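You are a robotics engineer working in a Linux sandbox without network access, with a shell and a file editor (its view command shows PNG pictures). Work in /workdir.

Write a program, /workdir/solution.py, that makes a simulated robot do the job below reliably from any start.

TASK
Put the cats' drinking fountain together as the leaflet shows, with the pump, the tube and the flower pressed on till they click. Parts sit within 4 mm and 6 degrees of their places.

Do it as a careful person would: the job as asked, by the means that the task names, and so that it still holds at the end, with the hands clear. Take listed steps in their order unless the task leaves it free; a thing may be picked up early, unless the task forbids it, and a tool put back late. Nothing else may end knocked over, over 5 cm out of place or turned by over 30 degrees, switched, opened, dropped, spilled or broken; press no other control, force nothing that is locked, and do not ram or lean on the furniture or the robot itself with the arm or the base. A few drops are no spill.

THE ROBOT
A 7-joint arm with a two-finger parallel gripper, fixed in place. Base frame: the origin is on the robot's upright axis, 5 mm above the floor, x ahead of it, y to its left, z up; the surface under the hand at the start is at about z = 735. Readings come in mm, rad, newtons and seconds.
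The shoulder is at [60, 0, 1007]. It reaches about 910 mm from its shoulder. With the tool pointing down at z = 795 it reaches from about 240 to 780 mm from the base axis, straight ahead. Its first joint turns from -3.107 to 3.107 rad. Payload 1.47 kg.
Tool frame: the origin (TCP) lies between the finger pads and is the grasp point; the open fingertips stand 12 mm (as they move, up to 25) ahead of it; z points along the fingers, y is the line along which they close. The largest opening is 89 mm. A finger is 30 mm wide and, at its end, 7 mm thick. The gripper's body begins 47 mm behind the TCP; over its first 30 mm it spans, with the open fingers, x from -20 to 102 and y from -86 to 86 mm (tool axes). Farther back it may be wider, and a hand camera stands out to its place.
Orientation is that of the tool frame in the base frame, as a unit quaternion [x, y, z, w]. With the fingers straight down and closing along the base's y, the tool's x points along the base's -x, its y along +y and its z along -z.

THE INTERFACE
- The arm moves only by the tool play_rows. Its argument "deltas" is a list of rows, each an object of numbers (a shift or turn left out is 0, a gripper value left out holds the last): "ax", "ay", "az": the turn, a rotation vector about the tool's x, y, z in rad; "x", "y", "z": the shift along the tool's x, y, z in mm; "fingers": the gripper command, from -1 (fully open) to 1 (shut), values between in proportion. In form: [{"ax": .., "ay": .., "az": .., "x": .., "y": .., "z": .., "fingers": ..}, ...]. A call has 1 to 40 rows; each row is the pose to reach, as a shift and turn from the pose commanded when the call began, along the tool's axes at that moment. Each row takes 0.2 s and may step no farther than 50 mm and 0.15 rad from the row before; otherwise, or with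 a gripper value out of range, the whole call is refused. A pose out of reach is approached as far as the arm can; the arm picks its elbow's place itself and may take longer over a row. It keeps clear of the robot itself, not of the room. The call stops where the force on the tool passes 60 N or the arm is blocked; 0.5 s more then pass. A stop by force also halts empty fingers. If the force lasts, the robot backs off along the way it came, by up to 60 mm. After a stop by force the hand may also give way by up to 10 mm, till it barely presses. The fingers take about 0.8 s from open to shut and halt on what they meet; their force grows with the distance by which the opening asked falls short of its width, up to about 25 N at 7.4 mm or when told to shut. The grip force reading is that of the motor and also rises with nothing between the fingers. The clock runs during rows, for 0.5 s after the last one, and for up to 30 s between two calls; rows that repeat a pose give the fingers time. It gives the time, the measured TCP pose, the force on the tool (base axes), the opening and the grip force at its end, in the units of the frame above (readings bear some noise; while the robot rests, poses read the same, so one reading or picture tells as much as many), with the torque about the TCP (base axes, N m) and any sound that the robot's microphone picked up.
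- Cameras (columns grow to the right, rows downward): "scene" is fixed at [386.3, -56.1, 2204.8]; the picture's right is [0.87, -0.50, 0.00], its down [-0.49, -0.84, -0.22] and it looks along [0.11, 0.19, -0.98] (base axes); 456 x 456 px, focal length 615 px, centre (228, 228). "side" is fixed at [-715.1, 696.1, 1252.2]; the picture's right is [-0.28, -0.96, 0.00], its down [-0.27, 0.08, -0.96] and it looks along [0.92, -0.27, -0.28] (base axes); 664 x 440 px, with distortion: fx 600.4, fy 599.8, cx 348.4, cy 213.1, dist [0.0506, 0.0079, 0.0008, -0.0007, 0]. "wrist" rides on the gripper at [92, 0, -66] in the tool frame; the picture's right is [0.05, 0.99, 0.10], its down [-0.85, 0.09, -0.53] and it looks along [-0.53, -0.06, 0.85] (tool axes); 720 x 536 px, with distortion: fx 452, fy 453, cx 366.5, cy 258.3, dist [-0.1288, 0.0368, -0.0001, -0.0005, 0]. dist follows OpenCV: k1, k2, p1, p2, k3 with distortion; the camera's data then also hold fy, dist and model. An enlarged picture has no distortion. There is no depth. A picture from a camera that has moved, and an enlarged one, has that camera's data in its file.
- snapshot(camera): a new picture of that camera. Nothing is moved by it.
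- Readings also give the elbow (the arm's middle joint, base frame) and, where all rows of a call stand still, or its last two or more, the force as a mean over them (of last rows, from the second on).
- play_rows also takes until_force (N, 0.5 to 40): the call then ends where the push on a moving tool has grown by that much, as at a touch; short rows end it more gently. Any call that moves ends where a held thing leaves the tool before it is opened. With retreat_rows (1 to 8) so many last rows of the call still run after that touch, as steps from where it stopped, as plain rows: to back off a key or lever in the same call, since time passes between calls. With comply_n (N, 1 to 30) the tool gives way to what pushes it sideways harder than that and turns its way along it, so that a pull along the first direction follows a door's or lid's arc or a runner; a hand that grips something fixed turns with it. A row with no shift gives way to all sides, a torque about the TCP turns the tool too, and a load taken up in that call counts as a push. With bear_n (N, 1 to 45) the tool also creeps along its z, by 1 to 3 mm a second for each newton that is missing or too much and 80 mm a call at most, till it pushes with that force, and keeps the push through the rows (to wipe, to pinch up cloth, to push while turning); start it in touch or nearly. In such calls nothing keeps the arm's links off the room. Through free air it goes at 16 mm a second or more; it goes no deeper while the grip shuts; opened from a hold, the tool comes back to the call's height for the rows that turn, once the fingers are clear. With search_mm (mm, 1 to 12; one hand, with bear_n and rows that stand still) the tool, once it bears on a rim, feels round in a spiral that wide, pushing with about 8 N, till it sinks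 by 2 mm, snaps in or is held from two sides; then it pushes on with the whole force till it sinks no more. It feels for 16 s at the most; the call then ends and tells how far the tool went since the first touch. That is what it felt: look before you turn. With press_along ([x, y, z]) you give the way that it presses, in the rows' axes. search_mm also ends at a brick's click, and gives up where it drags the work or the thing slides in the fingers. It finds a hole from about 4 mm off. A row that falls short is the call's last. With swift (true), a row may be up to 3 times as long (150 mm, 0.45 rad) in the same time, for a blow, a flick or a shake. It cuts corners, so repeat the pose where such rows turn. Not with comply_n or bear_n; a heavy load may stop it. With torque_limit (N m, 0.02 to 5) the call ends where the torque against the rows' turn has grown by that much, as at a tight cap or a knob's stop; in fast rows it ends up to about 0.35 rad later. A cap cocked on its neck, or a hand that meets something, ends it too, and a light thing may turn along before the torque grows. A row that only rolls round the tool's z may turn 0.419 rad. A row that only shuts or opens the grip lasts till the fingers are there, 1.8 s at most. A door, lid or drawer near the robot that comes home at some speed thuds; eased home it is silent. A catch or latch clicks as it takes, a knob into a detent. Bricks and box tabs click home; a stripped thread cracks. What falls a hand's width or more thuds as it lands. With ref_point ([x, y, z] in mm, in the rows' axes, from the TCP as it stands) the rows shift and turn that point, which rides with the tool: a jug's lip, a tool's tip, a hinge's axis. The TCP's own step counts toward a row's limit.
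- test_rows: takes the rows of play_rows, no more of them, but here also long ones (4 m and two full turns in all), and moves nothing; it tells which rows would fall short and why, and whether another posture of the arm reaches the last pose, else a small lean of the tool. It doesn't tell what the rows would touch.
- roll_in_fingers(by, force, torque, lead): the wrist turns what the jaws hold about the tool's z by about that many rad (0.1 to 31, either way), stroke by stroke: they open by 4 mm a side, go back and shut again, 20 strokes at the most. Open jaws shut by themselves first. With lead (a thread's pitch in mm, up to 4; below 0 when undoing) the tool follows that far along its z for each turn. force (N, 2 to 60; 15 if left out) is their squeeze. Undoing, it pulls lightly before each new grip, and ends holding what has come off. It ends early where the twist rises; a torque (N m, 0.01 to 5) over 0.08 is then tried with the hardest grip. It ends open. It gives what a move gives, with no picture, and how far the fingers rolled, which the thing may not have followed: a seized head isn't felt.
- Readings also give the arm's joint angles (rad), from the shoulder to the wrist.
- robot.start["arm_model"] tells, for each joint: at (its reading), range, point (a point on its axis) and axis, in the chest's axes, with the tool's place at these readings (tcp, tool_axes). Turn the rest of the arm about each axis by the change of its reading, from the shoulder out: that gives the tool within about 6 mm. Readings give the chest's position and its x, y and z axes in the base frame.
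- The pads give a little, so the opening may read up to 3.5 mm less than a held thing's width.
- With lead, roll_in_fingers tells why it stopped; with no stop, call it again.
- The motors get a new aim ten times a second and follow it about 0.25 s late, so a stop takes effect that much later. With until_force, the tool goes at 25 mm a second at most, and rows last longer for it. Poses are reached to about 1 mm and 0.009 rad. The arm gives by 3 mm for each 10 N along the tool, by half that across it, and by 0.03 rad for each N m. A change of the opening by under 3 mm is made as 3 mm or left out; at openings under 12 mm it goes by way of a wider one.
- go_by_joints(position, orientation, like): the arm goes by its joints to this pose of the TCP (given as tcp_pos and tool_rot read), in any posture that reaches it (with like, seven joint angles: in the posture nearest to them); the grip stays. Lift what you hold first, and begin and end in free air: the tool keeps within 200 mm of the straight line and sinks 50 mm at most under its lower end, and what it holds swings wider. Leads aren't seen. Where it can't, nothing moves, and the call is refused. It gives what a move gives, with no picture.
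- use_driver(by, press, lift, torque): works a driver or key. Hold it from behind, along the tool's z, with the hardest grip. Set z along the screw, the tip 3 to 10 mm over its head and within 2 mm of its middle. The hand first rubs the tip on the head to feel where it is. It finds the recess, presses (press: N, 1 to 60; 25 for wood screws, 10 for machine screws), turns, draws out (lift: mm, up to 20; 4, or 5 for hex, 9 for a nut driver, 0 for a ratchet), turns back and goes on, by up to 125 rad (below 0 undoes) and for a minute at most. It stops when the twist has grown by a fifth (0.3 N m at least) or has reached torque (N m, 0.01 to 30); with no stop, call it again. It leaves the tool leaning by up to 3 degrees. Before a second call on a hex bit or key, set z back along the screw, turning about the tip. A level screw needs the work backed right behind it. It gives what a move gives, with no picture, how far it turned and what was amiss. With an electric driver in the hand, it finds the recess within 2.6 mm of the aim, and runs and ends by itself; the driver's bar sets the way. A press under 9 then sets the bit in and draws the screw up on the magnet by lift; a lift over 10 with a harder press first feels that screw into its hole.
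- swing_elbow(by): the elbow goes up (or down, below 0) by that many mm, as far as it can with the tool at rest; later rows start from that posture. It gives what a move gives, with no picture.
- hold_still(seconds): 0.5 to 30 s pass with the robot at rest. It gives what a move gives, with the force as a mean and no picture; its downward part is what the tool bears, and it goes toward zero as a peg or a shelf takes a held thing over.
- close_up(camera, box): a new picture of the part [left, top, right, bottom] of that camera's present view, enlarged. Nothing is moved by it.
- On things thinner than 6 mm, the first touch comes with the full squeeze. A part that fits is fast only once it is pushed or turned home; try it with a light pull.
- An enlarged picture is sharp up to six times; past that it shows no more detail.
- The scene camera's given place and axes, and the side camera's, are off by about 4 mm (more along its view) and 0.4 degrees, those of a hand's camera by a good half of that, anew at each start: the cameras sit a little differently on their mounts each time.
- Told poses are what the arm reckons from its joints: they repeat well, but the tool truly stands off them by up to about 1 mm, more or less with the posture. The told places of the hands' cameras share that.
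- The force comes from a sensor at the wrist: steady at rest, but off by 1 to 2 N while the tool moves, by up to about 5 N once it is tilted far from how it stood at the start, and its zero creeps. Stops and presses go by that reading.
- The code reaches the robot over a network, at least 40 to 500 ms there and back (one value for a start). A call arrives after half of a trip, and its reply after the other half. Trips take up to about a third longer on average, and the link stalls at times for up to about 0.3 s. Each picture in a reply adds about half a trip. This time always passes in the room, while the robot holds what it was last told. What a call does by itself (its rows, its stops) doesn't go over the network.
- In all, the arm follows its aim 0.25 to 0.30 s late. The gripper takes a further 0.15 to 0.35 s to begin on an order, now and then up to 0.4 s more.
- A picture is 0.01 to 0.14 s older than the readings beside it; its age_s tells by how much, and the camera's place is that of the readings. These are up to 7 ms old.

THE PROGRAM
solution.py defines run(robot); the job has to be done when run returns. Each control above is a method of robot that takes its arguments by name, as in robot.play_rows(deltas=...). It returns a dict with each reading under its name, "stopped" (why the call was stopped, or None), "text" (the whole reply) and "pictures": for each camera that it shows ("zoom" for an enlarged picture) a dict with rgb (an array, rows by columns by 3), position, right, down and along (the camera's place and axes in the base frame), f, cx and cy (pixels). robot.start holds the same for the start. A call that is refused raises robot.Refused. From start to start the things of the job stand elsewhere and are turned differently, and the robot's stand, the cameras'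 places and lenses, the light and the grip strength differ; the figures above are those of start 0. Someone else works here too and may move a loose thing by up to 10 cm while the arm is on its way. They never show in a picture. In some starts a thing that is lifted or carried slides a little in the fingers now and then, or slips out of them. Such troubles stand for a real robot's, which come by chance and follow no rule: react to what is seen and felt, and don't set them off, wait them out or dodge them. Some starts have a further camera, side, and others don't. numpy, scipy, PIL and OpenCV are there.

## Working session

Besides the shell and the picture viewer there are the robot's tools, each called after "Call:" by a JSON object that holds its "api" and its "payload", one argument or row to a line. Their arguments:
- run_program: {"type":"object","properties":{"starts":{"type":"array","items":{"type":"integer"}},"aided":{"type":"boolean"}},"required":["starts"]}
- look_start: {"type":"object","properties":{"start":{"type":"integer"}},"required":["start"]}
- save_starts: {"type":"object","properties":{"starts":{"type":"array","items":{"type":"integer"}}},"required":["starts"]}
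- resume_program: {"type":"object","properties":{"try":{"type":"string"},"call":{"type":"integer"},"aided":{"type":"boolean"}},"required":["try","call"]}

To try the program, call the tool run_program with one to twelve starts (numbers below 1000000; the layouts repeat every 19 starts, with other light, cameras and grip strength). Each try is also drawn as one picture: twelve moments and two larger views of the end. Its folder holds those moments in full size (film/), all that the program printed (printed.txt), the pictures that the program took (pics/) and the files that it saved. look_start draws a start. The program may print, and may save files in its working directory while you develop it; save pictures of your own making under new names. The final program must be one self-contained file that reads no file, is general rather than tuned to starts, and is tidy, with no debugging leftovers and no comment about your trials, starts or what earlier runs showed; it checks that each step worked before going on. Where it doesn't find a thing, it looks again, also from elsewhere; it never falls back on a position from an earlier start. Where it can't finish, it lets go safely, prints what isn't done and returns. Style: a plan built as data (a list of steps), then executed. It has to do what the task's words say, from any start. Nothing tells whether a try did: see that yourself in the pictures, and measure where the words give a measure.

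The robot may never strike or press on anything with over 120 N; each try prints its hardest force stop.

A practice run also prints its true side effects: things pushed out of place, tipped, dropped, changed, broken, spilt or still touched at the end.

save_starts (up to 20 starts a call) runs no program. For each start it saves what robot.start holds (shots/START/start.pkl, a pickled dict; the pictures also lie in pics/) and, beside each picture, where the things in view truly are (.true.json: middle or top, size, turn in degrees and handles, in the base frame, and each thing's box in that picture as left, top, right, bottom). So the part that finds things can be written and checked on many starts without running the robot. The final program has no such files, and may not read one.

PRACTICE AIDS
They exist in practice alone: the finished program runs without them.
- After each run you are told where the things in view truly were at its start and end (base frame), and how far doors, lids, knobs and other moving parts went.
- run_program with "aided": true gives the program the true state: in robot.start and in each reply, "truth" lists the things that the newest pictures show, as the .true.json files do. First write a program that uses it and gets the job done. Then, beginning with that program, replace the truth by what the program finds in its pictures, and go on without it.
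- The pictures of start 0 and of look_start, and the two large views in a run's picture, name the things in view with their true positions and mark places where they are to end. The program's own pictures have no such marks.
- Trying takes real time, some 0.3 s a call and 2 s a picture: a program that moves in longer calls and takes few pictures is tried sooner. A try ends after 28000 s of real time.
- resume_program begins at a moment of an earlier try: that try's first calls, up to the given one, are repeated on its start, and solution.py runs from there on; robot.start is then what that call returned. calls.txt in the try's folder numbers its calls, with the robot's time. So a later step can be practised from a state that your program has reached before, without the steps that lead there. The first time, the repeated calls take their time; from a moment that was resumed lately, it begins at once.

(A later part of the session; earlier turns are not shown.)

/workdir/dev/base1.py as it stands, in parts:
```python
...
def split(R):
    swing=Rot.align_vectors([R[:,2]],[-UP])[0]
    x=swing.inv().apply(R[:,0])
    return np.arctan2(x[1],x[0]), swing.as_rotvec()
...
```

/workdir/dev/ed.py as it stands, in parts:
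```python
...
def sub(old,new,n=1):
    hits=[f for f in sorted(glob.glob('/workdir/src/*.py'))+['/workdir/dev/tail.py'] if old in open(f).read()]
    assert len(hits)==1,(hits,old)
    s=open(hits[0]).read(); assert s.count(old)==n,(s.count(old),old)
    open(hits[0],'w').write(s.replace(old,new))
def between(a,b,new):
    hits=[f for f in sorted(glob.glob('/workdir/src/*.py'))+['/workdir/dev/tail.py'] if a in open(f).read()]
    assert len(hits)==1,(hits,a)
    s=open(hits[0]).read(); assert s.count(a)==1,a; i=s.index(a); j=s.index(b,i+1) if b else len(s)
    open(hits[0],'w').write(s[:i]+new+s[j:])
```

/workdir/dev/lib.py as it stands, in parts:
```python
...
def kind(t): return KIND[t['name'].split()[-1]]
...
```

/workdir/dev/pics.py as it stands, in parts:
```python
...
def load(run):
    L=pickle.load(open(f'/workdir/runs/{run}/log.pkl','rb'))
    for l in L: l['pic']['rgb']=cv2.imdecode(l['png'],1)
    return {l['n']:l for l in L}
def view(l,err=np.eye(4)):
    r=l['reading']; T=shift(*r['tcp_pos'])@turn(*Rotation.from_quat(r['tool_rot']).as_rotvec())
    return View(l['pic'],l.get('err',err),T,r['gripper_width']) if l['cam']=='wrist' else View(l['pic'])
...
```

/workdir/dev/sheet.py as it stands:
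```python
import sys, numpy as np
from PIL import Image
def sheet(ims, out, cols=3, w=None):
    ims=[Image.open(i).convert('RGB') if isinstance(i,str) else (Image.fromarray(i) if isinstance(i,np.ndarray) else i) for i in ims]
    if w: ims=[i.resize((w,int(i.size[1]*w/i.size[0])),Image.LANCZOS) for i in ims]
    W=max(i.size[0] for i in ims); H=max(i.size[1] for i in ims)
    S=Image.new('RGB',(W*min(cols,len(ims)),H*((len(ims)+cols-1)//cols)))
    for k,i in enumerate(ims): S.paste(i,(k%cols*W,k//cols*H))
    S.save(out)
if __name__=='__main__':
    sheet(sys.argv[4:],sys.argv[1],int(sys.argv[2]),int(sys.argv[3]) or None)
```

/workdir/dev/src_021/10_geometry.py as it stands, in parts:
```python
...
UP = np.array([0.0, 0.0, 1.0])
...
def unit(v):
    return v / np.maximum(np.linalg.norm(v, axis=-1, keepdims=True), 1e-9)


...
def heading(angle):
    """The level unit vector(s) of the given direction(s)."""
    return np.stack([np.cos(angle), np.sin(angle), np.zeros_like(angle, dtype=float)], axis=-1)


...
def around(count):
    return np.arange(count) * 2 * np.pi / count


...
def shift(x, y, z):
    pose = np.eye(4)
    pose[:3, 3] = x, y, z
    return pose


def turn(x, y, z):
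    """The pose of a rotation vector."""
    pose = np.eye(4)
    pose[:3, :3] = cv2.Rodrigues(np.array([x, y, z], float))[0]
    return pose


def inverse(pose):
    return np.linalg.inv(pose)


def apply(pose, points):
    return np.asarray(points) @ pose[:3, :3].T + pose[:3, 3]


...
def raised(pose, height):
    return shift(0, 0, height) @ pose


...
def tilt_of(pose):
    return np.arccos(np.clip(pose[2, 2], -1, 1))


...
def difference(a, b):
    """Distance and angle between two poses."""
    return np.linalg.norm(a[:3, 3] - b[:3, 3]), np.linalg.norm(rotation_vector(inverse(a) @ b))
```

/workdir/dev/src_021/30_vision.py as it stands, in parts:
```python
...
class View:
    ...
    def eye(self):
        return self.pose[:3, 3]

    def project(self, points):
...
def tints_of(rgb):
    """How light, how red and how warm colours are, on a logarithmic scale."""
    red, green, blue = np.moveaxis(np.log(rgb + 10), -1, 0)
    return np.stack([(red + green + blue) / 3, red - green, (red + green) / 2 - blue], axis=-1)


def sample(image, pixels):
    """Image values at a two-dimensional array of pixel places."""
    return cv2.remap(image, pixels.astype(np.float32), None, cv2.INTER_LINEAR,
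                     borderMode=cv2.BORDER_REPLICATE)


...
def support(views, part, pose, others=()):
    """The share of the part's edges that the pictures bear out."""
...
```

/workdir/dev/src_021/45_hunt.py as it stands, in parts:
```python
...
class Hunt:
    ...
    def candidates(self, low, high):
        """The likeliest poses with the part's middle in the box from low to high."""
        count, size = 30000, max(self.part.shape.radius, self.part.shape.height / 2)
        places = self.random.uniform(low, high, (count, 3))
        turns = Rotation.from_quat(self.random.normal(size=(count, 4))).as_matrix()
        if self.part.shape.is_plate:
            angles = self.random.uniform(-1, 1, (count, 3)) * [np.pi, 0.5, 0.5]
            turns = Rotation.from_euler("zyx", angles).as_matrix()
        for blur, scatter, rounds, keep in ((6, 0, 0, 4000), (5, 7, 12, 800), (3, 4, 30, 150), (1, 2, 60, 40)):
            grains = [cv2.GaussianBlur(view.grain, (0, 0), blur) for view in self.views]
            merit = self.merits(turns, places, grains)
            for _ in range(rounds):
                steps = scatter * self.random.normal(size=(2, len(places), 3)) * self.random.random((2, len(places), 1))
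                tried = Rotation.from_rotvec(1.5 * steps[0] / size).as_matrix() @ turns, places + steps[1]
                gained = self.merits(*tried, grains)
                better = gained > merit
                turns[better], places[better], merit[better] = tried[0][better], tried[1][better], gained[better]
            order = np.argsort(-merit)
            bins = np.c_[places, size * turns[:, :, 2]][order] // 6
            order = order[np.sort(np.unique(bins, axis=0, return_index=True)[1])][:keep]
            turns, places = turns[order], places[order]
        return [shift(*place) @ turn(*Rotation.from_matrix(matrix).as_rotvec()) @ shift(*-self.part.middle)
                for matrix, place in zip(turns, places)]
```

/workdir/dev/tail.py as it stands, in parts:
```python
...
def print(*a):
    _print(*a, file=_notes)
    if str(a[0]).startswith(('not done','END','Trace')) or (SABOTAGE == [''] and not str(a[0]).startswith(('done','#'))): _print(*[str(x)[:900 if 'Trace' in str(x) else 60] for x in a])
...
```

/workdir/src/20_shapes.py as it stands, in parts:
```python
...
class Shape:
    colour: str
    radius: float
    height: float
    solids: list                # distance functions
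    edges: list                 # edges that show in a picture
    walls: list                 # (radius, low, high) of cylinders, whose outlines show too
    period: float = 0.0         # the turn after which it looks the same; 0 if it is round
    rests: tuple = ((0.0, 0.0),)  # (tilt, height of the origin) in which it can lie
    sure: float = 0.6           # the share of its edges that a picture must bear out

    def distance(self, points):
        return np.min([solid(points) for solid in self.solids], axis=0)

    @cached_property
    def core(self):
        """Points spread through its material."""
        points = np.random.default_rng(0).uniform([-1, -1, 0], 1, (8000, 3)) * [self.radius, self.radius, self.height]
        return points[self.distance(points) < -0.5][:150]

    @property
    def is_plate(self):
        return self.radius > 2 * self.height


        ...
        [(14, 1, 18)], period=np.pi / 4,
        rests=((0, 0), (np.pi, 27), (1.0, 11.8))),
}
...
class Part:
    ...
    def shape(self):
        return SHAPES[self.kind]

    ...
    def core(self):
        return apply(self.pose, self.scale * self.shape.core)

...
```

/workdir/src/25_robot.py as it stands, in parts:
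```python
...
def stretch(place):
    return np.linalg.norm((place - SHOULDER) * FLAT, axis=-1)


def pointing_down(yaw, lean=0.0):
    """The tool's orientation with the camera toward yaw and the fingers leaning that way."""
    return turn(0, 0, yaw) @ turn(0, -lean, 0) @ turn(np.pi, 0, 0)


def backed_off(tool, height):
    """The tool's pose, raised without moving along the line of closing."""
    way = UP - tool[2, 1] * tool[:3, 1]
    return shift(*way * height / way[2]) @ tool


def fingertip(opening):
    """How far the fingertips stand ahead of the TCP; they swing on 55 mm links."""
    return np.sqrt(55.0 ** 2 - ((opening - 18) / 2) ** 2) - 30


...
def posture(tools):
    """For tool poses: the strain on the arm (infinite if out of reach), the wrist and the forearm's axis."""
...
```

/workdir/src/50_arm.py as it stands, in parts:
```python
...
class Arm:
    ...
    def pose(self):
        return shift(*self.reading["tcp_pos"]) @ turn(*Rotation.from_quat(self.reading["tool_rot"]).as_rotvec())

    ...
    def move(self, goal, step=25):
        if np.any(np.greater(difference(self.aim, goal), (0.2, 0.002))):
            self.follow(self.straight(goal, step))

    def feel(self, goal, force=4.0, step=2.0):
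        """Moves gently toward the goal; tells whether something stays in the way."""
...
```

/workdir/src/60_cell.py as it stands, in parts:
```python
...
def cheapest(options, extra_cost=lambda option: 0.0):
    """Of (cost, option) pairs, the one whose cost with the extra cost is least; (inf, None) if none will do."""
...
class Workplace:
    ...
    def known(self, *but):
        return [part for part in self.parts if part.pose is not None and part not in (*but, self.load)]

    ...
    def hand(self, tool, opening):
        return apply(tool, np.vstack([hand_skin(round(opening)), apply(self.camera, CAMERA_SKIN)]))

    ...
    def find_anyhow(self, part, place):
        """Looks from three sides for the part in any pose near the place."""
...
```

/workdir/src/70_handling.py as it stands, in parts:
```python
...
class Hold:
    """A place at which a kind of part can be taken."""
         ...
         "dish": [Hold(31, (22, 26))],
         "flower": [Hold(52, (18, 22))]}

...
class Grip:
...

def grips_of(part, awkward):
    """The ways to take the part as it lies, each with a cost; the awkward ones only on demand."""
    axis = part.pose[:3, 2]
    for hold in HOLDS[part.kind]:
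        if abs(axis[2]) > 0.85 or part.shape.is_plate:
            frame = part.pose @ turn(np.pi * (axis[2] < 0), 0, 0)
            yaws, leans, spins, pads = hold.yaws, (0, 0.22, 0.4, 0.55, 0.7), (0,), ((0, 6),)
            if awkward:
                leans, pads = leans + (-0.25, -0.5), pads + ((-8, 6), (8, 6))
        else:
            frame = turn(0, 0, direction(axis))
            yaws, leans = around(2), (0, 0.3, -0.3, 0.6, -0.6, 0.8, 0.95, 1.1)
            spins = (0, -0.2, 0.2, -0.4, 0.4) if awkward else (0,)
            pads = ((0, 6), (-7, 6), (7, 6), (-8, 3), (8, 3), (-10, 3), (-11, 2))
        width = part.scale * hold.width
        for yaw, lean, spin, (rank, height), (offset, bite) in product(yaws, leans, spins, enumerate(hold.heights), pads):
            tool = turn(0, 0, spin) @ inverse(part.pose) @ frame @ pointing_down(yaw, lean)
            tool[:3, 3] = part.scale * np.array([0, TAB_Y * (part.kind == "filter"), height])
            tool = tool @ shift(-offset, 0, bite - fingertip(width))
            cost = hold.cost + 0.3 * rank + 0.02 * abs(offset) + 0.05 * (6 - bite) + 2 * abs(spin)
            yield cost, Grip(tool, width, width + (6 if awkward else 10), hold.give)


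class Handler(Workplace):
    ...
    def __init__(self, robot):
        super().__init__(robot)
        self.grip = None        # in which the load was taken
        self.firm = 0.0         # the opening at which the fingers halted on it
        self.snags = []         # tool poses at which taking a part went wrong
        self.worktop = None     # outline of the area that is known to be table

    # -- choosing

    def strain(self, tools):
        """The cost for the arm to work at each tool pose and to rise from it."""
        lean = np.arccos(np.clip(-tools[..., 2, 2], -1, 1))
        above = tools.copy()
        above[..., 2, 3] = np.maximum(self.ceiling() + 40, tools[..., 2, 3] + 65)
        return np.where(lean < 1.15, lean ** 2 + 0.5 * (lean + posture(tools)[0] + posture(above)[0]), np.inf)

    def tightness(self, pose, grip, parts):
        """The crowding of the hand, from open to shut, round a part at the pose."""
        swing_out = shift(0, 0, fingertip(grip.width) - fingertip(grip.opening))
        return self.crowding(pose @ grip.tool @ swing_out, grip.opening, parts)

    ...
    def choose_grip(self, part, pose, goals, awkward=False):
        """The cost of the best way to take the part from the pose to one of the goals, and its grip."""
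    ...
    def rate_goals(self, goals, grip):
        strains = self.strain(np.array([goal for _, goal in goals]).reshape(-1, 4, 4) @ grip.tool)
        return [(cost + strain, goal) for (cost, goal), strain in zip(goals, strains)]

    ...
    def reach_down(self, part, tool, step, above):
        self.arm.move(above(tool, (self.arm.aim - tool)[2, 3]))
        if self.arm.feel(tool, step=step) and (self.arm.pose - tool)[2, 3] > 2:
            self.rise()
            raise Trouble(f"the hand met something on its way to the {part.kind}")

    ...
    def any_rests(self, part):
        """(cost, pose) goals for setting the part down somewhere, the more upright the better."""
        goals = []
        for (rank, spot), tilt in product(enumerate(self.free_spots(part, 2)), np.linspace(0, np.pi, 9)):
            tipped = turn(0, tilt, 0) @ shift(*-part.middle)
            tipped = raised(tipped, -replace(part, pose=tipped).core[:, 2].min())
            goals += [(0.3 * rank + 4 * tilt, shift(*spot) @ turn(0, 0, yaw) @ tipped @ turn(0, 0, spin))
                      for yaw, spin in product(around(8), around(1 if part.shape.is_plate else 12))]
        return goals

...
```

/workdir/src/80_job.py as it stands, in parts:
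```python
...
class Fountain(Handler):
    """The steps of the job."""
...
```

View /workdir/runs/036_start55/film.png

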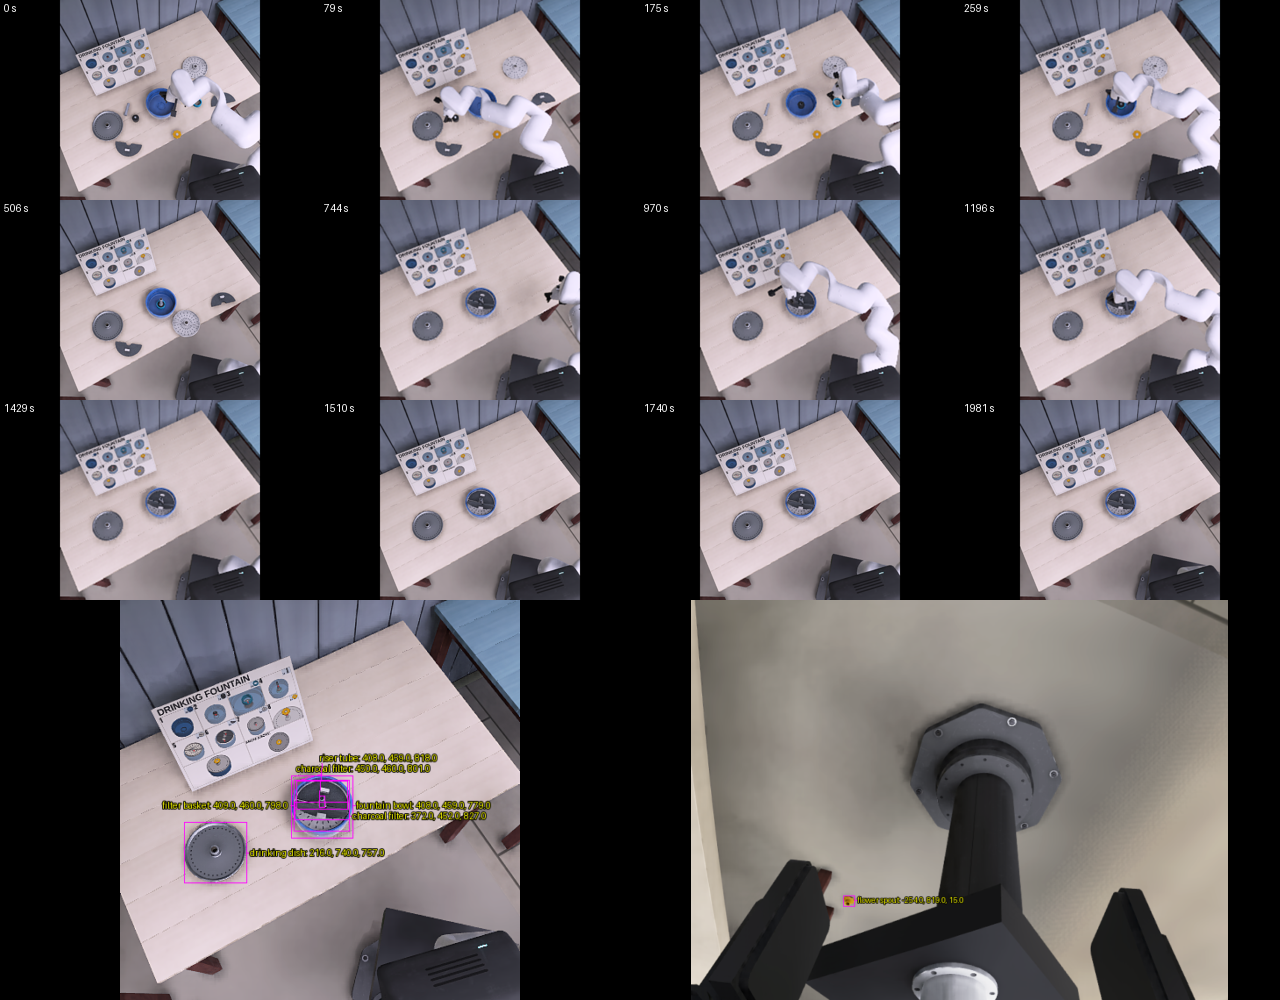

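```bash
cd /workdir && cat dev/lib.py dev/pics.py dev/exp.py dev/hunts.py dev/ed.py; grep -n "SABOTAGE flower" -A12 runs/036_start56/notes.txt | head -30
```

```text
import glob, pickle, sys, time, numpy as np
sys.path.insert(0,'/workdir/dev')
from sheet import sheet
for f in sorted(glob.glob('/workdir/src/*.py')): exec(compile(open(f).read(),f,'exec'),globals())
np.set_printoptions(suppress=True, precision=2, linewidth=200)
KIND={'bowl':'bowl','sleeve':'sponge','basket':'basket','filter':'filter','dish':'dish','pump':'pump','tube':'tube','spout':'flower','leaflet':'leaflet'}
def kind(t): return KIND[t['name'].split()[-1]]
def true_part(t,s,Z=None):
    k=kind(t); p=Part(k,scale=s); y=np.radians(t['yaw'])
    R=turn(0,0,y)@turn(0,np.radians(92.6 if t['tilt']==93 else t['tilt']),0)
    m=p.middle.copy()
    if k=='filter': m[1]=42.65*s
    p.pose=shift(*t['centre'])@R@shift(*-m)
    if Z is not None: p.pose[2,3]=Z+(12.7*s if t['tilt']>80 else 0)
    return p
def draw(view,items,crop=True,size=400):
    im=view.rgb.astype(np.uint8); P=[]
    for part,pose,others in items: P.append(visible_edges(view,part,pose,others)[1])
    P=np.vstack(P)
    if crop and len(P):
        c=(P.min(0)+P.max(0))/2; h=(P.max(0)-P.min(0)).max()/2*1.15+4
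    else: c=view.size/2; h=view.size.max()/2
    k=size/2/h
    im=cv2.warpAffine(im,np.array([[k,0,size/2-k*c[0]],[0,k,size/2-k*c[1]]]),(size,size),flags=cv2.INTER_CUBIC)
    for u in (P-c)*k+size/2: cv2.circle(im,tuple(np.int32(u*16)),14,(255,0,0),-1,cv2.LINE_AA,4)
    return im
def label(im,s):
    im=np.ascontiguousarray(im); cv2.putText(im,s,(3,14),0,.45,(0,0,0),3); cv2.putText(im,s,(3,14),0,.45,(255,255,0),1); return im
from lib import *
def load(run):
    L=pickle.load(open(f'/workdir/runs/{run}/log.pkl','rb'))
    for l in L: l['pic']['rgb']=cv2.imdecode(l['png'],1)
    return {l['n']:l for l in L}
def view(l,err=np.eye(4)):
    r=l['reading']; T=shift(*r['tcp_pos'])@turn(*Rotation.from_quat(r['tool_rot']).as_rotvec())
    return View(l['pic'],l.get('err',err),T,r['gripper_width']) if l['cam']=='wrist' else View(l['pic'])
if __name__=='__main__':
    ims=[]
    for a in sys.argv[2:]:
        run,ns=a.split(':'); L=load(run.replace('/','_start'))
        for n in ns.split(','):
            n=int(n); n=sorted(L)[n] if n<0 else n
            ims.append(label(L[n]['pic']['rgb'],f'{run} {n}'))
    w=int(sys.argv[1]); sheet([cv2.resize(i,(int(i.shape[1]*w*.744/i.shape[0]),int(w*.744)),interpolation=cv2.INTER_AREA) for i in ims],'pics/a.png',max(1,1900//w))
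import glob,sys
s=''.join(open(f).read() for f in sorted(glob.glob('/workdir/src/*.py')))
s+="\nnp.set_printoptions(suppress=True, precision=1, linewidth=200)\ndef note(*a): pass\n"+sys.stdin.read()
open('/workdir/solution.py','w').write(s)
# collects hunts (three views + truth) from the logs into a pickle
from pics import *
import re
out=[]
for d in sorted(glob.glob('runs/0[12]*_*')):
    if int(d[5:8])<15: continue
    try: N=open(d+'/notes.txt').read().split('\n')
    except: continue
    if not any(' hunt ' in n for n in N): continue
    L={l['n']:l for l in pickle.load(open(d+'/log.pkl','rb'))}; ns=[]
    for ln in N:
        m=re.match(r' *#(\d+) .* pic wrist',ln)
        if m: ns.append(int(m[1]))
        if ln.strip().startswith('hunt '):
            k,q=ln.split()[1:3]; br=[np.array(x.split(),float) for x in re.findall(r'\[([^\]]*)\]',ln)]
            l=L[ns[-1]]; T=[t for n in ns[-3:] for t in (L[n]['truth'] or []) if kind(t)==k]
            seated=[Part(p['kind'],p['pose'],p['scale']).place for p in l['parts'] if p['seated'] and p['kind']==k]
            T=[t for t in T if all(np.linalg.norm(t['centre']-s)>8 for s in seated)]
            t=min(T,key=lambda t:np.linalg.norm(t['centre']-br[0])) if T else None
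            if len(br)<2: continue
            print(len(out),d[5:],ns[-1],k,q,'tilt',ln.split(']')[1].split()[0],'| true',t and (t['tilt'],(t['centre']-br[1]).round(),'err',round(np.linalg.norm(t['centre']-br[0]),1)))
            out.append(dict(run=d[5:],logs=[L[n] for n in ns[-3:]],kind=k,place=br[1],truth=t,first=L[ns[-4]]))
pickle.dump(out,open('dev/hunts.pkl','wb'))
import glob
def sub(old,new,n=1):
    hits=[f for f in sorted(glob.glob('/workdir/src/*.py'))+['/workdir/dev/tail.py'] if old in open(f).read()]
    assert len(hits)==1,(hits,old)
    s=open(hits[0]).read(); assert s.count(old)==n,(s.count(old),old)
    open(hits[0],'w').write(s.replace(old,new))
def between(a,b,new):
    hits=[f for f in sorted(glob.glob('/workdir/src/*.py'))+['/workdir/dev/tail.py'] if a in open(f).read()]
    assert len(hits)==1,(hits,a)
    s=open(hits[0]).read(); assert s.count(a)==1,a; i=s.index(a); j=s.index(b,i+1) if b else len(s)
    open(hits[0],'w').write(s[:i]+new+s[j:])
365:SABOTAGE flower [-1.  3.  0.]
366-trouble: sabotage
367-    #553 t1044.3 pic wrist
368-    fountain dish 0.8 [-0.22  0.36  0.  ]
369-    #556 t1048.3 pic wrist
370-    #558 t1053.7 pic wrist
371-    inspect flower 0.29 [ 2.1  4.2 -1.2] 0.07
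372-    #560 t1059.3 pic wrist
373-    locate flower 0.0 [688.6  42.2 742.1] 0.0
374-    #563 t1064.4 pic wrist
375-    #565 t1068.7 pic wrist
376-    #567 t1072.5 pic wrist
377-    hunt flower 0.74 [668.3  94.1 834.9] 178.08 at [688.6  42.2 742.1]
```

```bash
cd /workdir && cat > dev/hunts2.py <<'E'
# collects filter hunts (three views + truth) whose true part is near the place
from pics import *
import re
out=[]
for d in sorted(glob.glob('runs/0[123]*_*')):
    if int(d[5:8])<22: continue
    try: N=open(d+'/notes.txt').read().split('\n')
    except: continue
    if not any(' hunt ' in n for n in N): continue
    L={l['n']:l for l in pickle.load(open(d+'/log.pkl','rb'))}; ns=[]; cnt={}
    for ln in N:
        m=re.match(r' *#(\d+) .* pic wrist',ln)
        if m: ns.append(int(m[1]))
        if ln.strip().startswith('hunt '):
            k,q=ln.split()[1:3]; br=[np.array(x.split(),float) for x in re.findall(r'\[([^\]]*)\]',ln)]
            if len(br)<2: continue
            l=L[ns[-1]]; T=[t for n in ns[-3:] for t in (L[n]['truth'] or []) if kind(t)==k]
            seated=[Part(p['kind'],p['pose'],p['scale']).place for p in l['parts'] if p['pose'] is not None and p['kind']==k]
            T=[t for t in T if all(np.linalg.norm(t['centre']-s)>8 for s in seated) and np.abs((t['centre']-br[1])[:2]).max()<95]
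            if not T: continue
            t=min(T,key=lambda t:np.linalg.norm(t['centre']-br[0]))
            key=(k,tuple(np.round(np.array(t['centre'])/10))); cnt[key]=cnt.get(key,0)+1
            if cnt[key]>3: continue
            print(len(out),d[5:],ns[-1],k,q,'tilt',ln.split(']')[1].split()[0],'| true',t['tilt'],(t['centre']-br[1]).round(),'err',round(np.linalg.norm(t['centre']-br[0]),1))
            out.append(dict(run=d[5:],logs=[L[n] for n in ns[-3:]],kind=k,place=br[1],truth=t))
pickle.dump(out,open('dev/hunts2.pkl','wb'))
E
python3 dev/hunts2.py
```

```text
0 024_start11 226 filter 0.92 tilt 0.4 | true 0 [ 34. -34.  14.] err 1.2
1 024_start16 105 tube 0.53 tilt 150.94 | true 0 [ -1. -26.  41.] err 104.6
2 024_start20 112 sponge 0.94 tilt 161.55 | true 18 [-4.  5. 41.] err 1.8
3 032_start33 121 tube 0.89 tilt 90.29 | true 90 [-42.  14.  37.] err 1.0
4 032_start36 100 sponge 0.89 tilt 144.93 | true 35 [ 12. -19.  32.] err 1.3
5 034_start46 230 basket 0.65 tilt 1.32 | true 0 [ 0. -0. 56.] err 2.4
6 035_start45 67 pump 0.55 tilt 6.14 | true 117 [13. 17. 32.] err 113.0
7 035_start45 81 pump 0.67 tilt 143.77 | true 117 [72. 91. 32.] err 108.2
8 035_start45 98 pump 0.55 tilt 147.1 | true 117 [71. 80. 32.] err 112.6
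9 035_start45 245 sponge 0.92 tilt 38.44 | true 142 [50.  4. 37.] err 1.0
10 035_start45 346 tube 0.91 tilt 45.09 | true 45 [ -9. -41.  67.] err 1.0Traceback (most recent call last):
  File "/workdir/dev/hunts2.py", line 10, in <module>
    L={l['n']:l for l in pickle.load(open(d+'/log.pkl','rb'))}; ns=[]; cnt={}
                                     ~~~~^^^^^^^^^^^^^^^^^^^
FileNotFoundError: [Errno 2] No such file or directory: 'runs/035_start47/log.pkl'
```

```bash
cd /workdir && sed -i "s|    if not any(' hunt ' in n for n in N): continue|    if not any(' hunt ' in n for n in N) or not glob.glob(d+'/log.pkl'): continue|" dev/hunts2.py && python3 dev/hunts2.py | tail -n +12; ls -la runs/03[56]*/log.pkl; df -h /workdir | tail -1
```

```text
11 035_start48 61 pump 0.85 tilt 135.93 | true 135 [56. -3. 30.] err 0.5
12 035_start48 188 sponge 0.91 tilt 136.89 | true 43 [ 2.  0. 40.] err 1.0
13 035_start48 269 tube 0.91 tilt 0.15 | true 0 [ 0.  0. 55.] err 0.8
14 035_start49 55 pump 0.8 tilt 69.29 | true 71 [-20.  52.  36.] err 1.5
15 035_start49 123 pump 0.88 tilt 13.42 | true 14 [-1.  1. 35.] err 1.1
16 035_start49 210 sponge 0.65 tilt 91.46 | true 90 [13.  1. 38.] err 0.9
17 035_start49 236 sponge 0.71 tilt 90.38 | true 90 [-66.   8.  38.] err 0.9
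18 035_start49 265 sponge 0.72 tilt 90.61 | true 90 [-66.   8.  38.] err 0.9
19 035_start49 288 sponge 0.75 tilt 89.7 | true 90 [-14.   4.  37.] err 1.3
20 035_start49 414 tube 0.8 tilt 61.64 | true 62 [ 39. -18.  70.] err 0.6
21 035_start50 68 pump 0.84 tilt 0.1 | true 0 [-9. 11. 30.] err 1.4
22 035_start50 180 sponge 0.94 tilt 142.72 | true 37 [-2. -5. 35.] err 1.9
23 035_start50 261 tube 0.54 tilt 177.08 | true 0 [ 0.  0. 51.] err 0.4
24 035_start50 285 tube 0.66 tilt 0.75 | true 0 [-37.  37.  51.] err 2.3
25 035_start50 309 tube 0.89 tilt 0.22 | true 0 [-37.  37.  51.] err 0.6
26 035_start51 64 pump 0.84 tilt 0.31 | true 0 [ 12. -27.  30.] err 0.3
27 035_start51 180 sponge 0.95 tilt 143.18 | true 37 [ 3. -4. 35.] err 1.2
28 035_start51 280 tube 0.83 tilt 27.4 | true 27 [-5. 11. 52.] err 0.6
29 036_start53 318 filter 0.75 tilt 21.24 | true 159 [ 8.  1. 13.] err 15.3
30 036_start53 344 filter 0.78 tilt 21.14 | true 159 [ 6.  0. 13.] err 15.4
31 036_start53 369 filter 0.74 tilt 21.22 | true 159 [ 6. -1. 13.] err 15.6
32 036_start54 305 filter 0.75 tilt 21.7 | true 159 [-2.  6. 12.] err 14.9
33 036_start54 328 filter 0.71 tilt 21.36 | true 159 [-1.  7. 12.] err 14.4
34 036_start54 353 filter 0.74 tilt 21.45 | true 159 [-2.  6. 12.] err 14.6
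35 036_start55 315 filter 0.48 tilt 3.44 | true 90 [-16.   9.  86.] err 85.1
36 036_start55 387 filter 0.43 tilt 24.23 | true 90 [-37.  -7.  86.] err 88.2
37 036_start55 411 filter 0.51 tilt 12.28 | true 90 [-37.  -7.  86.] err 77.5
38 036_start56 228 basket 0.87 tilt 0.43 | true 0 [ 16. -70.  13.] err 0.4
39 036_start56 409 filter 0.9 tilt 16.02 | true 16 [ 6.  3. 80.] err 1.1
40 036_start56 490 dish 0.78 tilt 24.46 | true 24 [ -4.   2. 119.] err 0.9
41 036_start56 567 flower 0.74 tilt 178.08 | true 180 [-20.  52.  89.] err 4.0
42 036_start56 601 flower 0.9 tilt 179.57 | true 180 [-33.  -2.  13.] err 2.0
43 036_start56 632 flower 0.89 tilt 179.27 | true 180 [  3. -29.  13.] err 1.8
44 036_start57 191 basket 0.87 tilt 31.46 | true 31 [-94. -46.  56.] err 1.0
-rw-r--r-- 1 agent agent 12566978 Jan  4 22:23 runs/035_start45/log.pkl
-rw-r--r-- 1 agent agent 10182885 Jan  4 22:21 runs/035_start48/log.pkl
-rw-r--r-- 1 agent agent 16297604 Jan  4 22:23 runs/035_start49/log.pkl
-rw-r--r-- 1 agent agent 15909741 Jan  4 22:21 runs/035_start50/log.pkl
-rw-r--r-- 1 agent agent  9732495 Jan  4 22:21 runs/035_start51/log.pkl
-rw-r--r-- 1 agent agent 11313560 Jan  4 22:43 runs/036_start52/log.pkl
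-rw-r--r-- 1 agent agent 17154876 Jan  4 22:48 runs/036_start53/log.pkl
-rw-r--r-- 1 agent agent 11526683 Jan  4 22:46 runs/036_start54/log.pkl
-rw-r--r-- 1 agent agent 26905940 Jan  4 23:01 runs/036_start55/log.pkl
-rw-r--r-- 1 agent agent 35092569 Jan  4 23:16 runs/036_start56/log.pkl
-rw-r--r-- 1 agent agent 22150829 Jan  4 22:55 runs/036_start57/log.pkl
/dev/vda        252G  7.4G   74G  10% /
```

```bash
cd /workdir && grep -n "pic wrist" runs/036_start55/notes.txt | awk '{print $2}' | tr '\n' ' ' | cut -c1-700; python3 dev/pics.py 470 036/55:315,387,411 036/53:318,344 036/54:305 035/45:67,81
```

```text
#5 #12 #14 #17 #19 #25 #28 #32 #38 #42 #44 #52 #55 #71 #73 #75 #78 #81 #86 #90 #92 #96 #103 #107 #109 #118 #120 #122 #125 #128 #134 #138 #145 #147 #151 #158 #162 #166 #172 #174 #188 #190 #193 #196 #200 #207 #211 #221 #223 #225 #227 #230 #232 #234 #242 #245 #249 #255 #259 #266 #269 #272 #275 #278 #285 #289 #292 #301 #303 #306 #309 #311 #313 #315 #322 #325 #329 #336 #339 #341 #350 #352 #355 #358 #361 #363 #369 #371 #374 #376 #379 #382 #385 #387 #394 #396 #398 #401 #404 #406 #409 #411 #414 #419 #421 #424 #427 #430 #433 #435 #437 #444 #447 #450 #453 #456 #459 #462 #465 #468 #475 #477 #479 #482 #485 #488 #491 #493 #499 #502 #504 #506 #509 #512 #514 #517 #520 #525 #528 #530 #532 #535 #538 #541 #54
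```

View /workdir/pics/a.png

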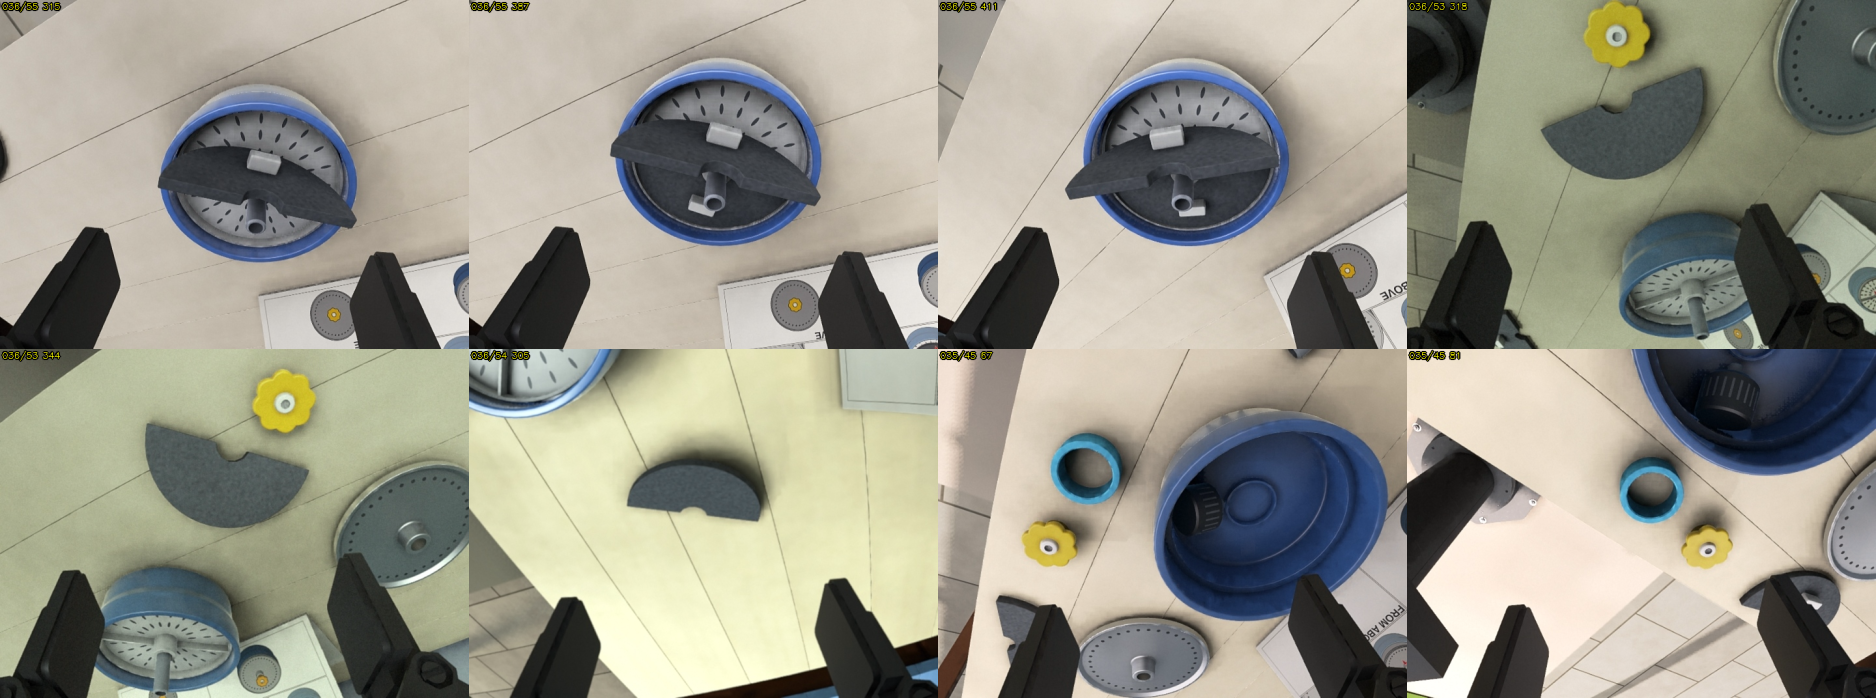

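```bash
cd /workdir && rm -rf dev/src_036 && cp -r src dev/src_036 && cat > dev/t7.py <<'E'
from lib import *
for r in (350,450,550,650,750):
    row=''
    for a in np.arange(0,181,15):
        best=np.inf
        for roll in (np.pi/2,-np.pi/2):
            T=shift(60+r,0,780)@pointing_down(np.radians(a),1.2)@turn(0,0,roll)
            best=min(best,float(posture(T)[0]+posture(raised(T,130))[0]))
        row+=' %4.1f'%best
    print(r,row)
E
python3 dev/t7.py; python3 - <<'E'
import pickle
s=pickle.load(open('/workdir/shots/0/start.pkl','rb'))
print([j['range'] for j in s['arm_model']['joints']] if 'joints' in s['arm_model'] else s['arm_model'].keys())
E
```

```text
350   inf  inf  inf  inf  1.7  0.7  0.5  0.4  0.3  0.3  0.3  0.3  0.3
450   inf  inf  inf  inf  1.0  0.7  0.5  0.4  0.3  0.3  1.2  inf  inf
550   inf  inf  inf  inf  1.0  0.7  0.5  0.4  inf  inf  inf  inf  inf
650   inf  inf  inf  inf  0.9  0.7  1.4  inf  inf  inf  inf  inf  inf
750   inf  inf  inf  inf  0.9  inf  inf  inf  inf  inf  inf  inf  inf
dict_keys(['at', 'range', 'point', 'axis', 'slides', 'tcp', 'tool_axes'])
```

```bash
cd /workdir/dev && python3 - <<'E'
from ed import *
sub('''rests=((0, 0), (np.pi, 27), (1.0, 11.8))),''','''rests=((0, 0), (np.pi, 29.3), (1.0, 11.8))),''')
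between('def backed_off(tool, height):','def fingertip','''def backed_off(tool, distance):
    """The tool's pose, raised without moving along the line of closing."""
    return shift(*distance * unit(UP - tool[2, 1] * tool[:3, 1])) @ tool


''')
sub('''        self.arm.move(above(tool, (self.arm.aim - tool)[2, 3]))
        if self.arm.feel(tool, step=step) and (self.arm.pose - tool)[2, 3] > 2:''','''        self.arm.move(above(tool, difference(self.arm.aim, tool)[0]))
        if self.arm.feel(tool, step=step) and difference(self.arm.pose, tool)[0] > 2.5:''')
sub('''"flower": [Hold(52, (18, 22))]}''','''"flower": [Hold(52, (18, 22)), Hold(28, (9, 5), 1.0)]}''')
sub('''def grips_of(part, awkward):
    """The ways to take the part as it lies, each with a cost; the awkward ones only on demand."""
    axis = part.pose[:3, 2]
''','''def pinches_of(part):
    """The ways to take a filter by its faces, each with a cost."""
    rim = [(82.5 * heading(angle), angle + np.pi) for angle in np.linspace(0.4, np.pi - 0.4, 7)]
    rim += [(np.array([x, 2.9, 0]), np.pi / 2) for x in (-50, -34, 34, 50)]
    width = 10.6 * part.scale
    for (point, inward), slant, roll in product(rim, (0, -0.3, 0.3, -0.6, 0.6), (-np.pi / 2, np.pi / 2)):
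        tool = shift(*part.scale * (point + 5.3 * UP)) @ pointing_down(inward + slant, np.pi / 2) @ turn(0, 0, roll)
        yield 1 + abs(slant), Grip(tool @ shift(0, 0, 12 - fingertip(width)), width, width + 10, 0)


def grips_of(part, awkward):
    """The ways to take the part as it lies, each with a cost; the awkward ones only on demand."""
    axis = part.pose[:3, 2]
    if part.kind == "filter" and axis[2] < 0.7:
        yield from pinches_of(part)
''')
sub('lean < 1.15','lean < 1.25')
sub('''np.linspace(0, np.pi, 9)):''','''np.linspace(0, np.pi, 17)):''')
sub('''for yaw, spin in product(around(8), around(1 if part.shape.is_plate else 12))]''','''for yaw, spin in product(around(8), around(12))]''')
sub('''        if self.part.shape.is_plate:
            angles''','''        if self.part.kind in ("basket", "dish"):
            angles''')
E
cd /workdir && cat > dev/t8.py <<'E'
from pics import *
H=pickle.load(open('dev/hunts2.pkl','rb'))
def note(*a): pass
class R: pass
def job_of(h):
    l=h['logs'][-1]
    for x in h['logs']: x['pic']['rgb']=cv2.imdecode(x['png'],1)
    j=Fountain.__new__(Fountain); j.parts=[Part(p['kind'],p['pose'],p['scale'],p['seated']) for p in l['parts']]; j.bowl=j.parts[0]; j.table=l['table']; j.load=None; j.snags=[]
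    v=view(l); j.camera=inverse(v.tool)@v.told
    j.worktop=cv2.convexHull(np.float32(np.vstack([apply(p.pose,p.hull)[:,:2] for p in j.known()]+[h['place'][:2]+[[100,100],[-100,-100],[100,-100],[-100,100]]])))
    return j
if __name__=='__main__':
  out={}
  for i in map(int,sys.argv[1:]):
    h=H[i]; j=job_of(h); part=[p for p in j.parts if p.kind==h['kind'] and p.pose is None][0]
    views=[view(l) for l in h['logs']]
    tp=Part(h['kind'],shift(*h['truth']['centre'])); part.tints=tints_of(sample(views[0].rgb,views[0].project((np.array(h['truth']['centre'])+np.random.default_rng(0).normal(size=(60,3))*6)[None]))[0])
    j.views_of=lambda *a: views; t=time.time()
    j.find_anyhow(part,h['place'])
    if part.pose is None: print(i,'none'); continue
    print(i,h['kind'],'q %.2f'%support(views,part,part.pose,j.known(part)),'tilt %.0f'%np.degrees(tilt_of(part.pose)),h['truth']['tilt'],part.place-h['truth']['centre'],'%.0fs'%(time.time()-t),'stretch %.0f'%stretch(part.place))
    t=time.time(); goals=j.any_rests(part); c,g=j.choose_grip(part,part.pose,goals,True)
    if g:
        _,goal=cheapest(j.rate_goals(goals,g),lambda goal:j.tightness(goal,g,j.known(part)))
        print('   cost %.1f width %.0f pick lean %.2f goal tilt %.2f place lean %.2f'%(c,g.width,np.pi-tilt_of(part.pose@g.tool),tilt_of(goal),np.pi-tilt_of(goal@g.tool)),'%.0fs'%(time.time()-t))
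    else: print('   no grip','%.0fs'%(time.time()-t))
E
python3 dev/t8.py 29 30 32 33 35 36 37 39 41 42 43
```

```text
Traceback (most recent call last):
  File "/workdir/dev/t8.py", line 19, in <module>
    j.find_anyhow(part,h['place'])
    ~~~~~~~~~~~~~^^^^^^^^^^^^^^^^^
  File "/workdir/src/60_cell.py", line 193, in find_anyhow
    note("hunt", part.kind, quality, apply(pose, part.middle), np.degrees(tilt_of(pose)), "at", place)
    ^^^^
NameError: name 'note' is not defined. Did you mean: 'None'?
```

```bash
cd /workdir && echo "def note(*a): pass" >> dev/lib.py && python3 dev/t8.py 29 30 32 33 35 36 37 39 41 42 43
```

```text
29 none
30 filter q 0.94 tilt 159 159 [-1.38 -0.19 -0.18] 6s stretch 590
   no grip 0s
32 filter q 0.91 tilt 159 159 [ 0.03 -1.35  0.23] 6s stretch 625
   no grip 0s
33 filter q 0.93 tilt 159 159 [ 0.22 -1.5  -0.49] 6s stretch 625
   no grip 0s
35 filter q 0.76 tilt 90 90 [ 1.26 -0.17 -0.6 ] 6s stretch 550
   cost 5.6 width 10 pick lean 0.06 goal tilt 0.59 place lean 0.98 0s
36 none
37 none
39 none
41 flower q 0.66 tilt 178 180 [0.51 0.21 3.74] 6s stretch 617
   cost 11.5 width 48 pick lean 0.69 goal tilt 1.77 place lean 0.67 7s
42 flower q 0.87 tilt 180 180 [0.57 0.15 1.99] 6s stretch 493
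   cost 9.9 width 48 pick lean 0.70 goal tilt 1.77 place lean 0.67 7s
43 flower q 0.80 tilt 178 180 [ 0.47 -0.14  3.89] 6s stretch 506
   cost 9.9 width 48 pick lean 0.66 goal tilt 1.77 place lean 0.67 7s
```

```bash
cd /workdir && (cd dev && python3 -c "
from ed import *
sub('(np.pi, 29.3)','(np.pi, 27)')") && grep -h "locate flower" runs/02[4-9]*/notes.txt runs/03[0-4]*/notes.txt | awk '{print $3}' | sort | tr '\n' ' '; echo; cat > dev/t9.py <<'E'
from t8 import *
h=H[42]; j=job_of(h); part=[p for p in j.parts if p.kind==h['kind'] and p.pose is None][0]
part.pose=shift(*h['truth']['centre'])@turn(np.pi,0,0)@shift(*-part.middle)
goals=j.any_rests(part); print(len(goals))
costs,grips=zip(*grips_of(part,True)); print(len(grips))
costs=costs+j.strain(part.pose@np.array([g.tool for g in grips]))
res={}
for c,g in sorted(zip(costs,grips),key=first):
    T=part.pose@g.tool; key=(round(g.width),round(np.arcsin(T[2,0]),2),round(T[2,3]-j.table))
    if key in res or not c<np.inf: continue
    t=j.tightness(part.pose,g,j.known())
    if t==np.inf: res[key]=(np.inf,); continue
    c2,goal=cheapest(j.rate_goals(goals,g),lambda goal:j.tightness(goal,g,j.known(part)))
    res[key]=(c+t+c2,c,t,goal is not None and tilt_of(goal))
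for k,v in sorted(res.items(),key=lambda kv:kv[1][0])[:14]: print(k,np.round(v,2))
E
python3 dev/t9.py
```

```text
0.75 0.77 0.79 0.8 0.81 0.84 0.87 0.87 0.88 0.88 0.88 0.89 0.89 0.9 0.91 0.91 0.92 0.93 0.94 0.94 0.94 0.95 0.95 0.96 0.96 0.97 0.97 0.97 0.97 0.97 0.97 0.97 0.99 0.99 0.99 0.99 
3264
2016
(48, np.float64(0.22), 27) [11.64  0.5   0.6   2.55]
(26, np.float64(0.7), 40) [11.65  2.72  1.01  1.77]
(26, np.float64(-0.25), 39) [11.91  1.49  1.01  1.77]
(26, np.float64(-0.5), 41) [11.98  1.96  1.01  1.96]
(26, np.float64(0.55), 41) [12.07  2.41  1.01  1.96]
(26, np.float64(0.22), 39) [12.32  1.63  1.01  2.16]
(26, np.float64(-0.0), 36) [12.37  1.    1.01  1.96]
(26, np.float64(0.4), 41) [12.44  2.09  1.01  2.16]
(26, np.float64(-0.25), 41) [12.56  1.65  1.01  2.16]
(26, np.float64(-0.0), 40) [12.67  1.3   1.01  1.96]
(26, np.float64(0.22), 41) [12.86  1.78  1.01  2.36]
(26, np.float64(0.22), 37) [12.92  1.49  1.36  2.36]
(26, np.float64(-0.25), 37) [13.05  1.35  1.42  2.36]
(48, np.float64(-0.0), 26) [ inf 0.   0.61 0.  ]
```

```bash
cd /workdir && grep -h "inspect flower" runs/02[4-9]*/notes.txt runs/03[0-4]*/notes.txt | awk '{print $3}' | sort | head -12 | tr '\n' ' '; echo; (cd dev && python3 -c "
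from ed import *
sub('0.3 * rank + 4 * tilt','0.3 * rank + 10 * tilt')") && python3 dev/t9.py | head -5; python3 - <<'E'
import re
s=open('/workdir/dev/t8.py').read()
s=s.replace("    tp=Part(h['kind']","    part.tints=tints_for(h)\n    #tp=Part(h['kind']")
s=s.replace("if __name__","""def tints_for(h):
    L=pickle.load(open('runs/%s/log.pkl'%h['run'],'rb'))
    for a,b in zip(L,L[1:]):
        if b['held'] is not None and a['held'] is None and a['cam']=='wrist':
            P=[Part(p['kind'],p['pose'],p['scale']) for p in a['parts'] if p['pose'] is not None and not p['seated']]
            p=min(P,key=lambda p:np.linalg.norm(p.place-a['reading']['tcp_pos']))
            if p.kind==h['kind']:
                a['pic']['rgb']=cv2.imdecode(a['png'],1); v=view(a); return tints_of(sample(v.rgb,v.project(p.core[None]))[0])
if __name__""")
open('/workdir/dev/t8.py','w').write(s)
E
python3 dev/t8.py 29 30 31 32 33 34 35 36 37 39 41 42
```

```text
0.69 0.74 0.75 0.76 0.77 0.77 0.77 0.78 0.79 0.79 0.8 0.8 
3264
2016
(26, np.float64(0.7), 40) [22.26  2.72  1.01  1.77]
(26, np.float64(-0.25), 39) [22.51  1.49  1.01  1.77]
(26, np.float64(-0.5), 41) [23.76  1.96  1.01  1.96]
29 filter q 0.75 tilt 21 159 [-6.79  0.37 13.73] 6s stretch 589
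   cost 1.5 width 29 pick lean 0.37 goal tilt 0.00 place lean 0.00 1s
30 filter q 0.94 tilt 159 159 [-1.38 -0.19 -0.18] 6s stretch 590
   no grip 0s
31 filter q 0.87 tilt 159 159 [-1.17 -0.34  0.23] 7s stretch 590
   no grip 0s
32 filter q 0.93 tilt 159 159 [ 0.02 -1.35  0.23] 7s stretch 625
   no grip 0s
33 filter q 0.93 tilt 159 159 [ 0.27 -1.52 -0.46] 7s stretch 625
   no grip 0s
34 filter q 0.94 tilt 158 159 [ 0.18 -1.43  0.16] 7s stretch 625
   no grip 0s
35 none
36 none
37 none
39 filter q 0.89 tilt 16 16 [ 0.34 -0.9  -0.47] 6s stretch 599
   cost 1.8 width 26 pick lean 0.28 goal tilt 0.00 place lean 0.00 1s
41 flower q 0.69 tilt 179 180 [0.39 0.14 0.88] 6s stretch 617
   no grip 7s
42 flower q 0.86 tilt 179 180 [0.7  0.09 1.41] 6s stretch 493
   no grip 7s
```

```bash
cd /workdir/dev && python3 - <<'E'
from ed import *
sub('''        return np.where(lean < 1.25, lean ** 2 + 0.5 * (lean + posture(tools)[0] + posture(above)[0]), np.inf)
''','''        lowest = (tools[..., 2, :3] @ self.hand_corners.T).min(-1) + tools[..., 2, 3]
        cost = lean ** 2 + 0.5 * (lean + posture(tools)[0] + posture(above)[0])
        return np.where((lean < 1.25) & (lowest > self.table), cost, np.inf)
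''')
sub('''        self.worktop = None     # outline of the area that is known to be table
''','''        self.worktop = None     # outline of the area that is known to be table
        body = self.hand(np.eye(4), 0)
        body = body[body[:, 2] < -40]
        self.hand_corners = body[ConvexHull(body).vertices]
''')
sub('leans + (-0.25, -0.5)','leans + (-0.25, -0.4, -0.52)')
E
cd .. && grep -n ConvexHull src/* && python3 dev/t9.py | head -7;  python3 dev/t8.py 41 42 43
```

```text
src/10_geometry.py:17:from scipy.spatial import ConvexHull
src/70_handling.py:77:        self.hand_corners = body[ConvexHull(body).vertices]
3264
2304
41 flower q 0.69 tilt 179 180 [0.39 0.14 0.88] 6s stretch 617Traceback (most recent call last):
  File "/workdir/dev/t9.py", line 6, in <module>
    costs=costs+j.strain(part.pose@np.array([g.tool for g in grips]))
                ~~~~~~~~^^^^^^^^^^^^^^^^^^^^^^^^^^^^^^^^^^^^^^^^^^^^^
  File "/workdir/src/70_handling.py", line 86, in strain
    lowest = (tools[..., 2, :3] @ self.hand_corners.T).min(-1) + tools[..., 2, 3]
                                  ^^^^^^^^^^^^^^^^^
AttributeError: 'Fountain' object has no attribute 'hand_corners'
Traceback (most recent call last):
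  File "/workdir/dev/t8.py", line 31, in <module>
    t=time.time(); goals=j.any_rests(part); c,g=j.choose_grip(part,part.pose,goals,True)
                                                ~~~~~~~~~~~~~^^^^^^^^^^^^^^^^^^^^^^^^^^^
  File "/workdir/src/70_handling.py", line 105, in choose_grip
    costs = costs + self.strain(pose @ np.array([grip.tool for grip in grips]))
                    ~~~~~~~~~~~^^^^^^^^^^^^^^^^^^^^^^^^^^^^^^^^^^^^^^^^^^^^^^^^
  File "/workdir/src/70_handling.py", line 86, in strain
    lowest = (tools[..., 2, :3] @ self.hand_corners.T).min(-1) + tools[..., 2, 3]
                                  ^^^^^^^^^^^^^^^^^
AttributeError: 'Fountain' object has no attribute 'hand_corners'
```

```bash
cd /workdir/dev && python3 - <<'E'
from ed import *
sub('''        body = self.hand(np.eye(4), 0)
        body = body[body[:, 2] < -40]
        self.hand_corners = body[ConvexHull(body).vertices]
''','')
sub('''    def strain(self, tools):
''','''    @cached_property
    def hand_corners(self):
        """The outermost points of the hand behind the fingers, in the tool frame."""
        points = self.hand(np.eye(4), 0)
        points = points[points[:, 2] < -40]
        return points[ConvexHull(points).vertices]

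    def strain(self, tools):
''')
E
cd .. && python3 dev/t9.py | head -7;  python3 dev/t8.py 41 42 43
```

```text
3264
2304
(26, np.float64(0.7), 40) [22.26  2.72  1.01  1.77]
(26, np.float64(-0.25), 39) [22.51  1.49  1.01  1.77]
(26, np.float64(-0.52), 41) [23.75  1.99  1.01  1.96]
(26, np.float64(0.55), 41) [23.85  2.41  1.01  1.96]
(26, np.float64(-0.0), 36) [24.15  1.    1.01  1.96]
41 flower q 0.69 tilt 179 180 [0.39 0.14 0.88] 6s stretch 617
   cost 21.6 width 26 pick lean 0.41 goal tilt 1.57 place lean 1.17 7s
42 flower q 0.86 tilt 179 180 [0.7  0.09 1.41] 6s stretch 493
   cost 20.5 width 48 pick lean 0.69 goal tilt 1.77 place lean 0.67 7s
43 flower q 0.88 tilt 179 180 [-0.22  0.41  1.56] 6s stretch 505
   no grip 8s
```

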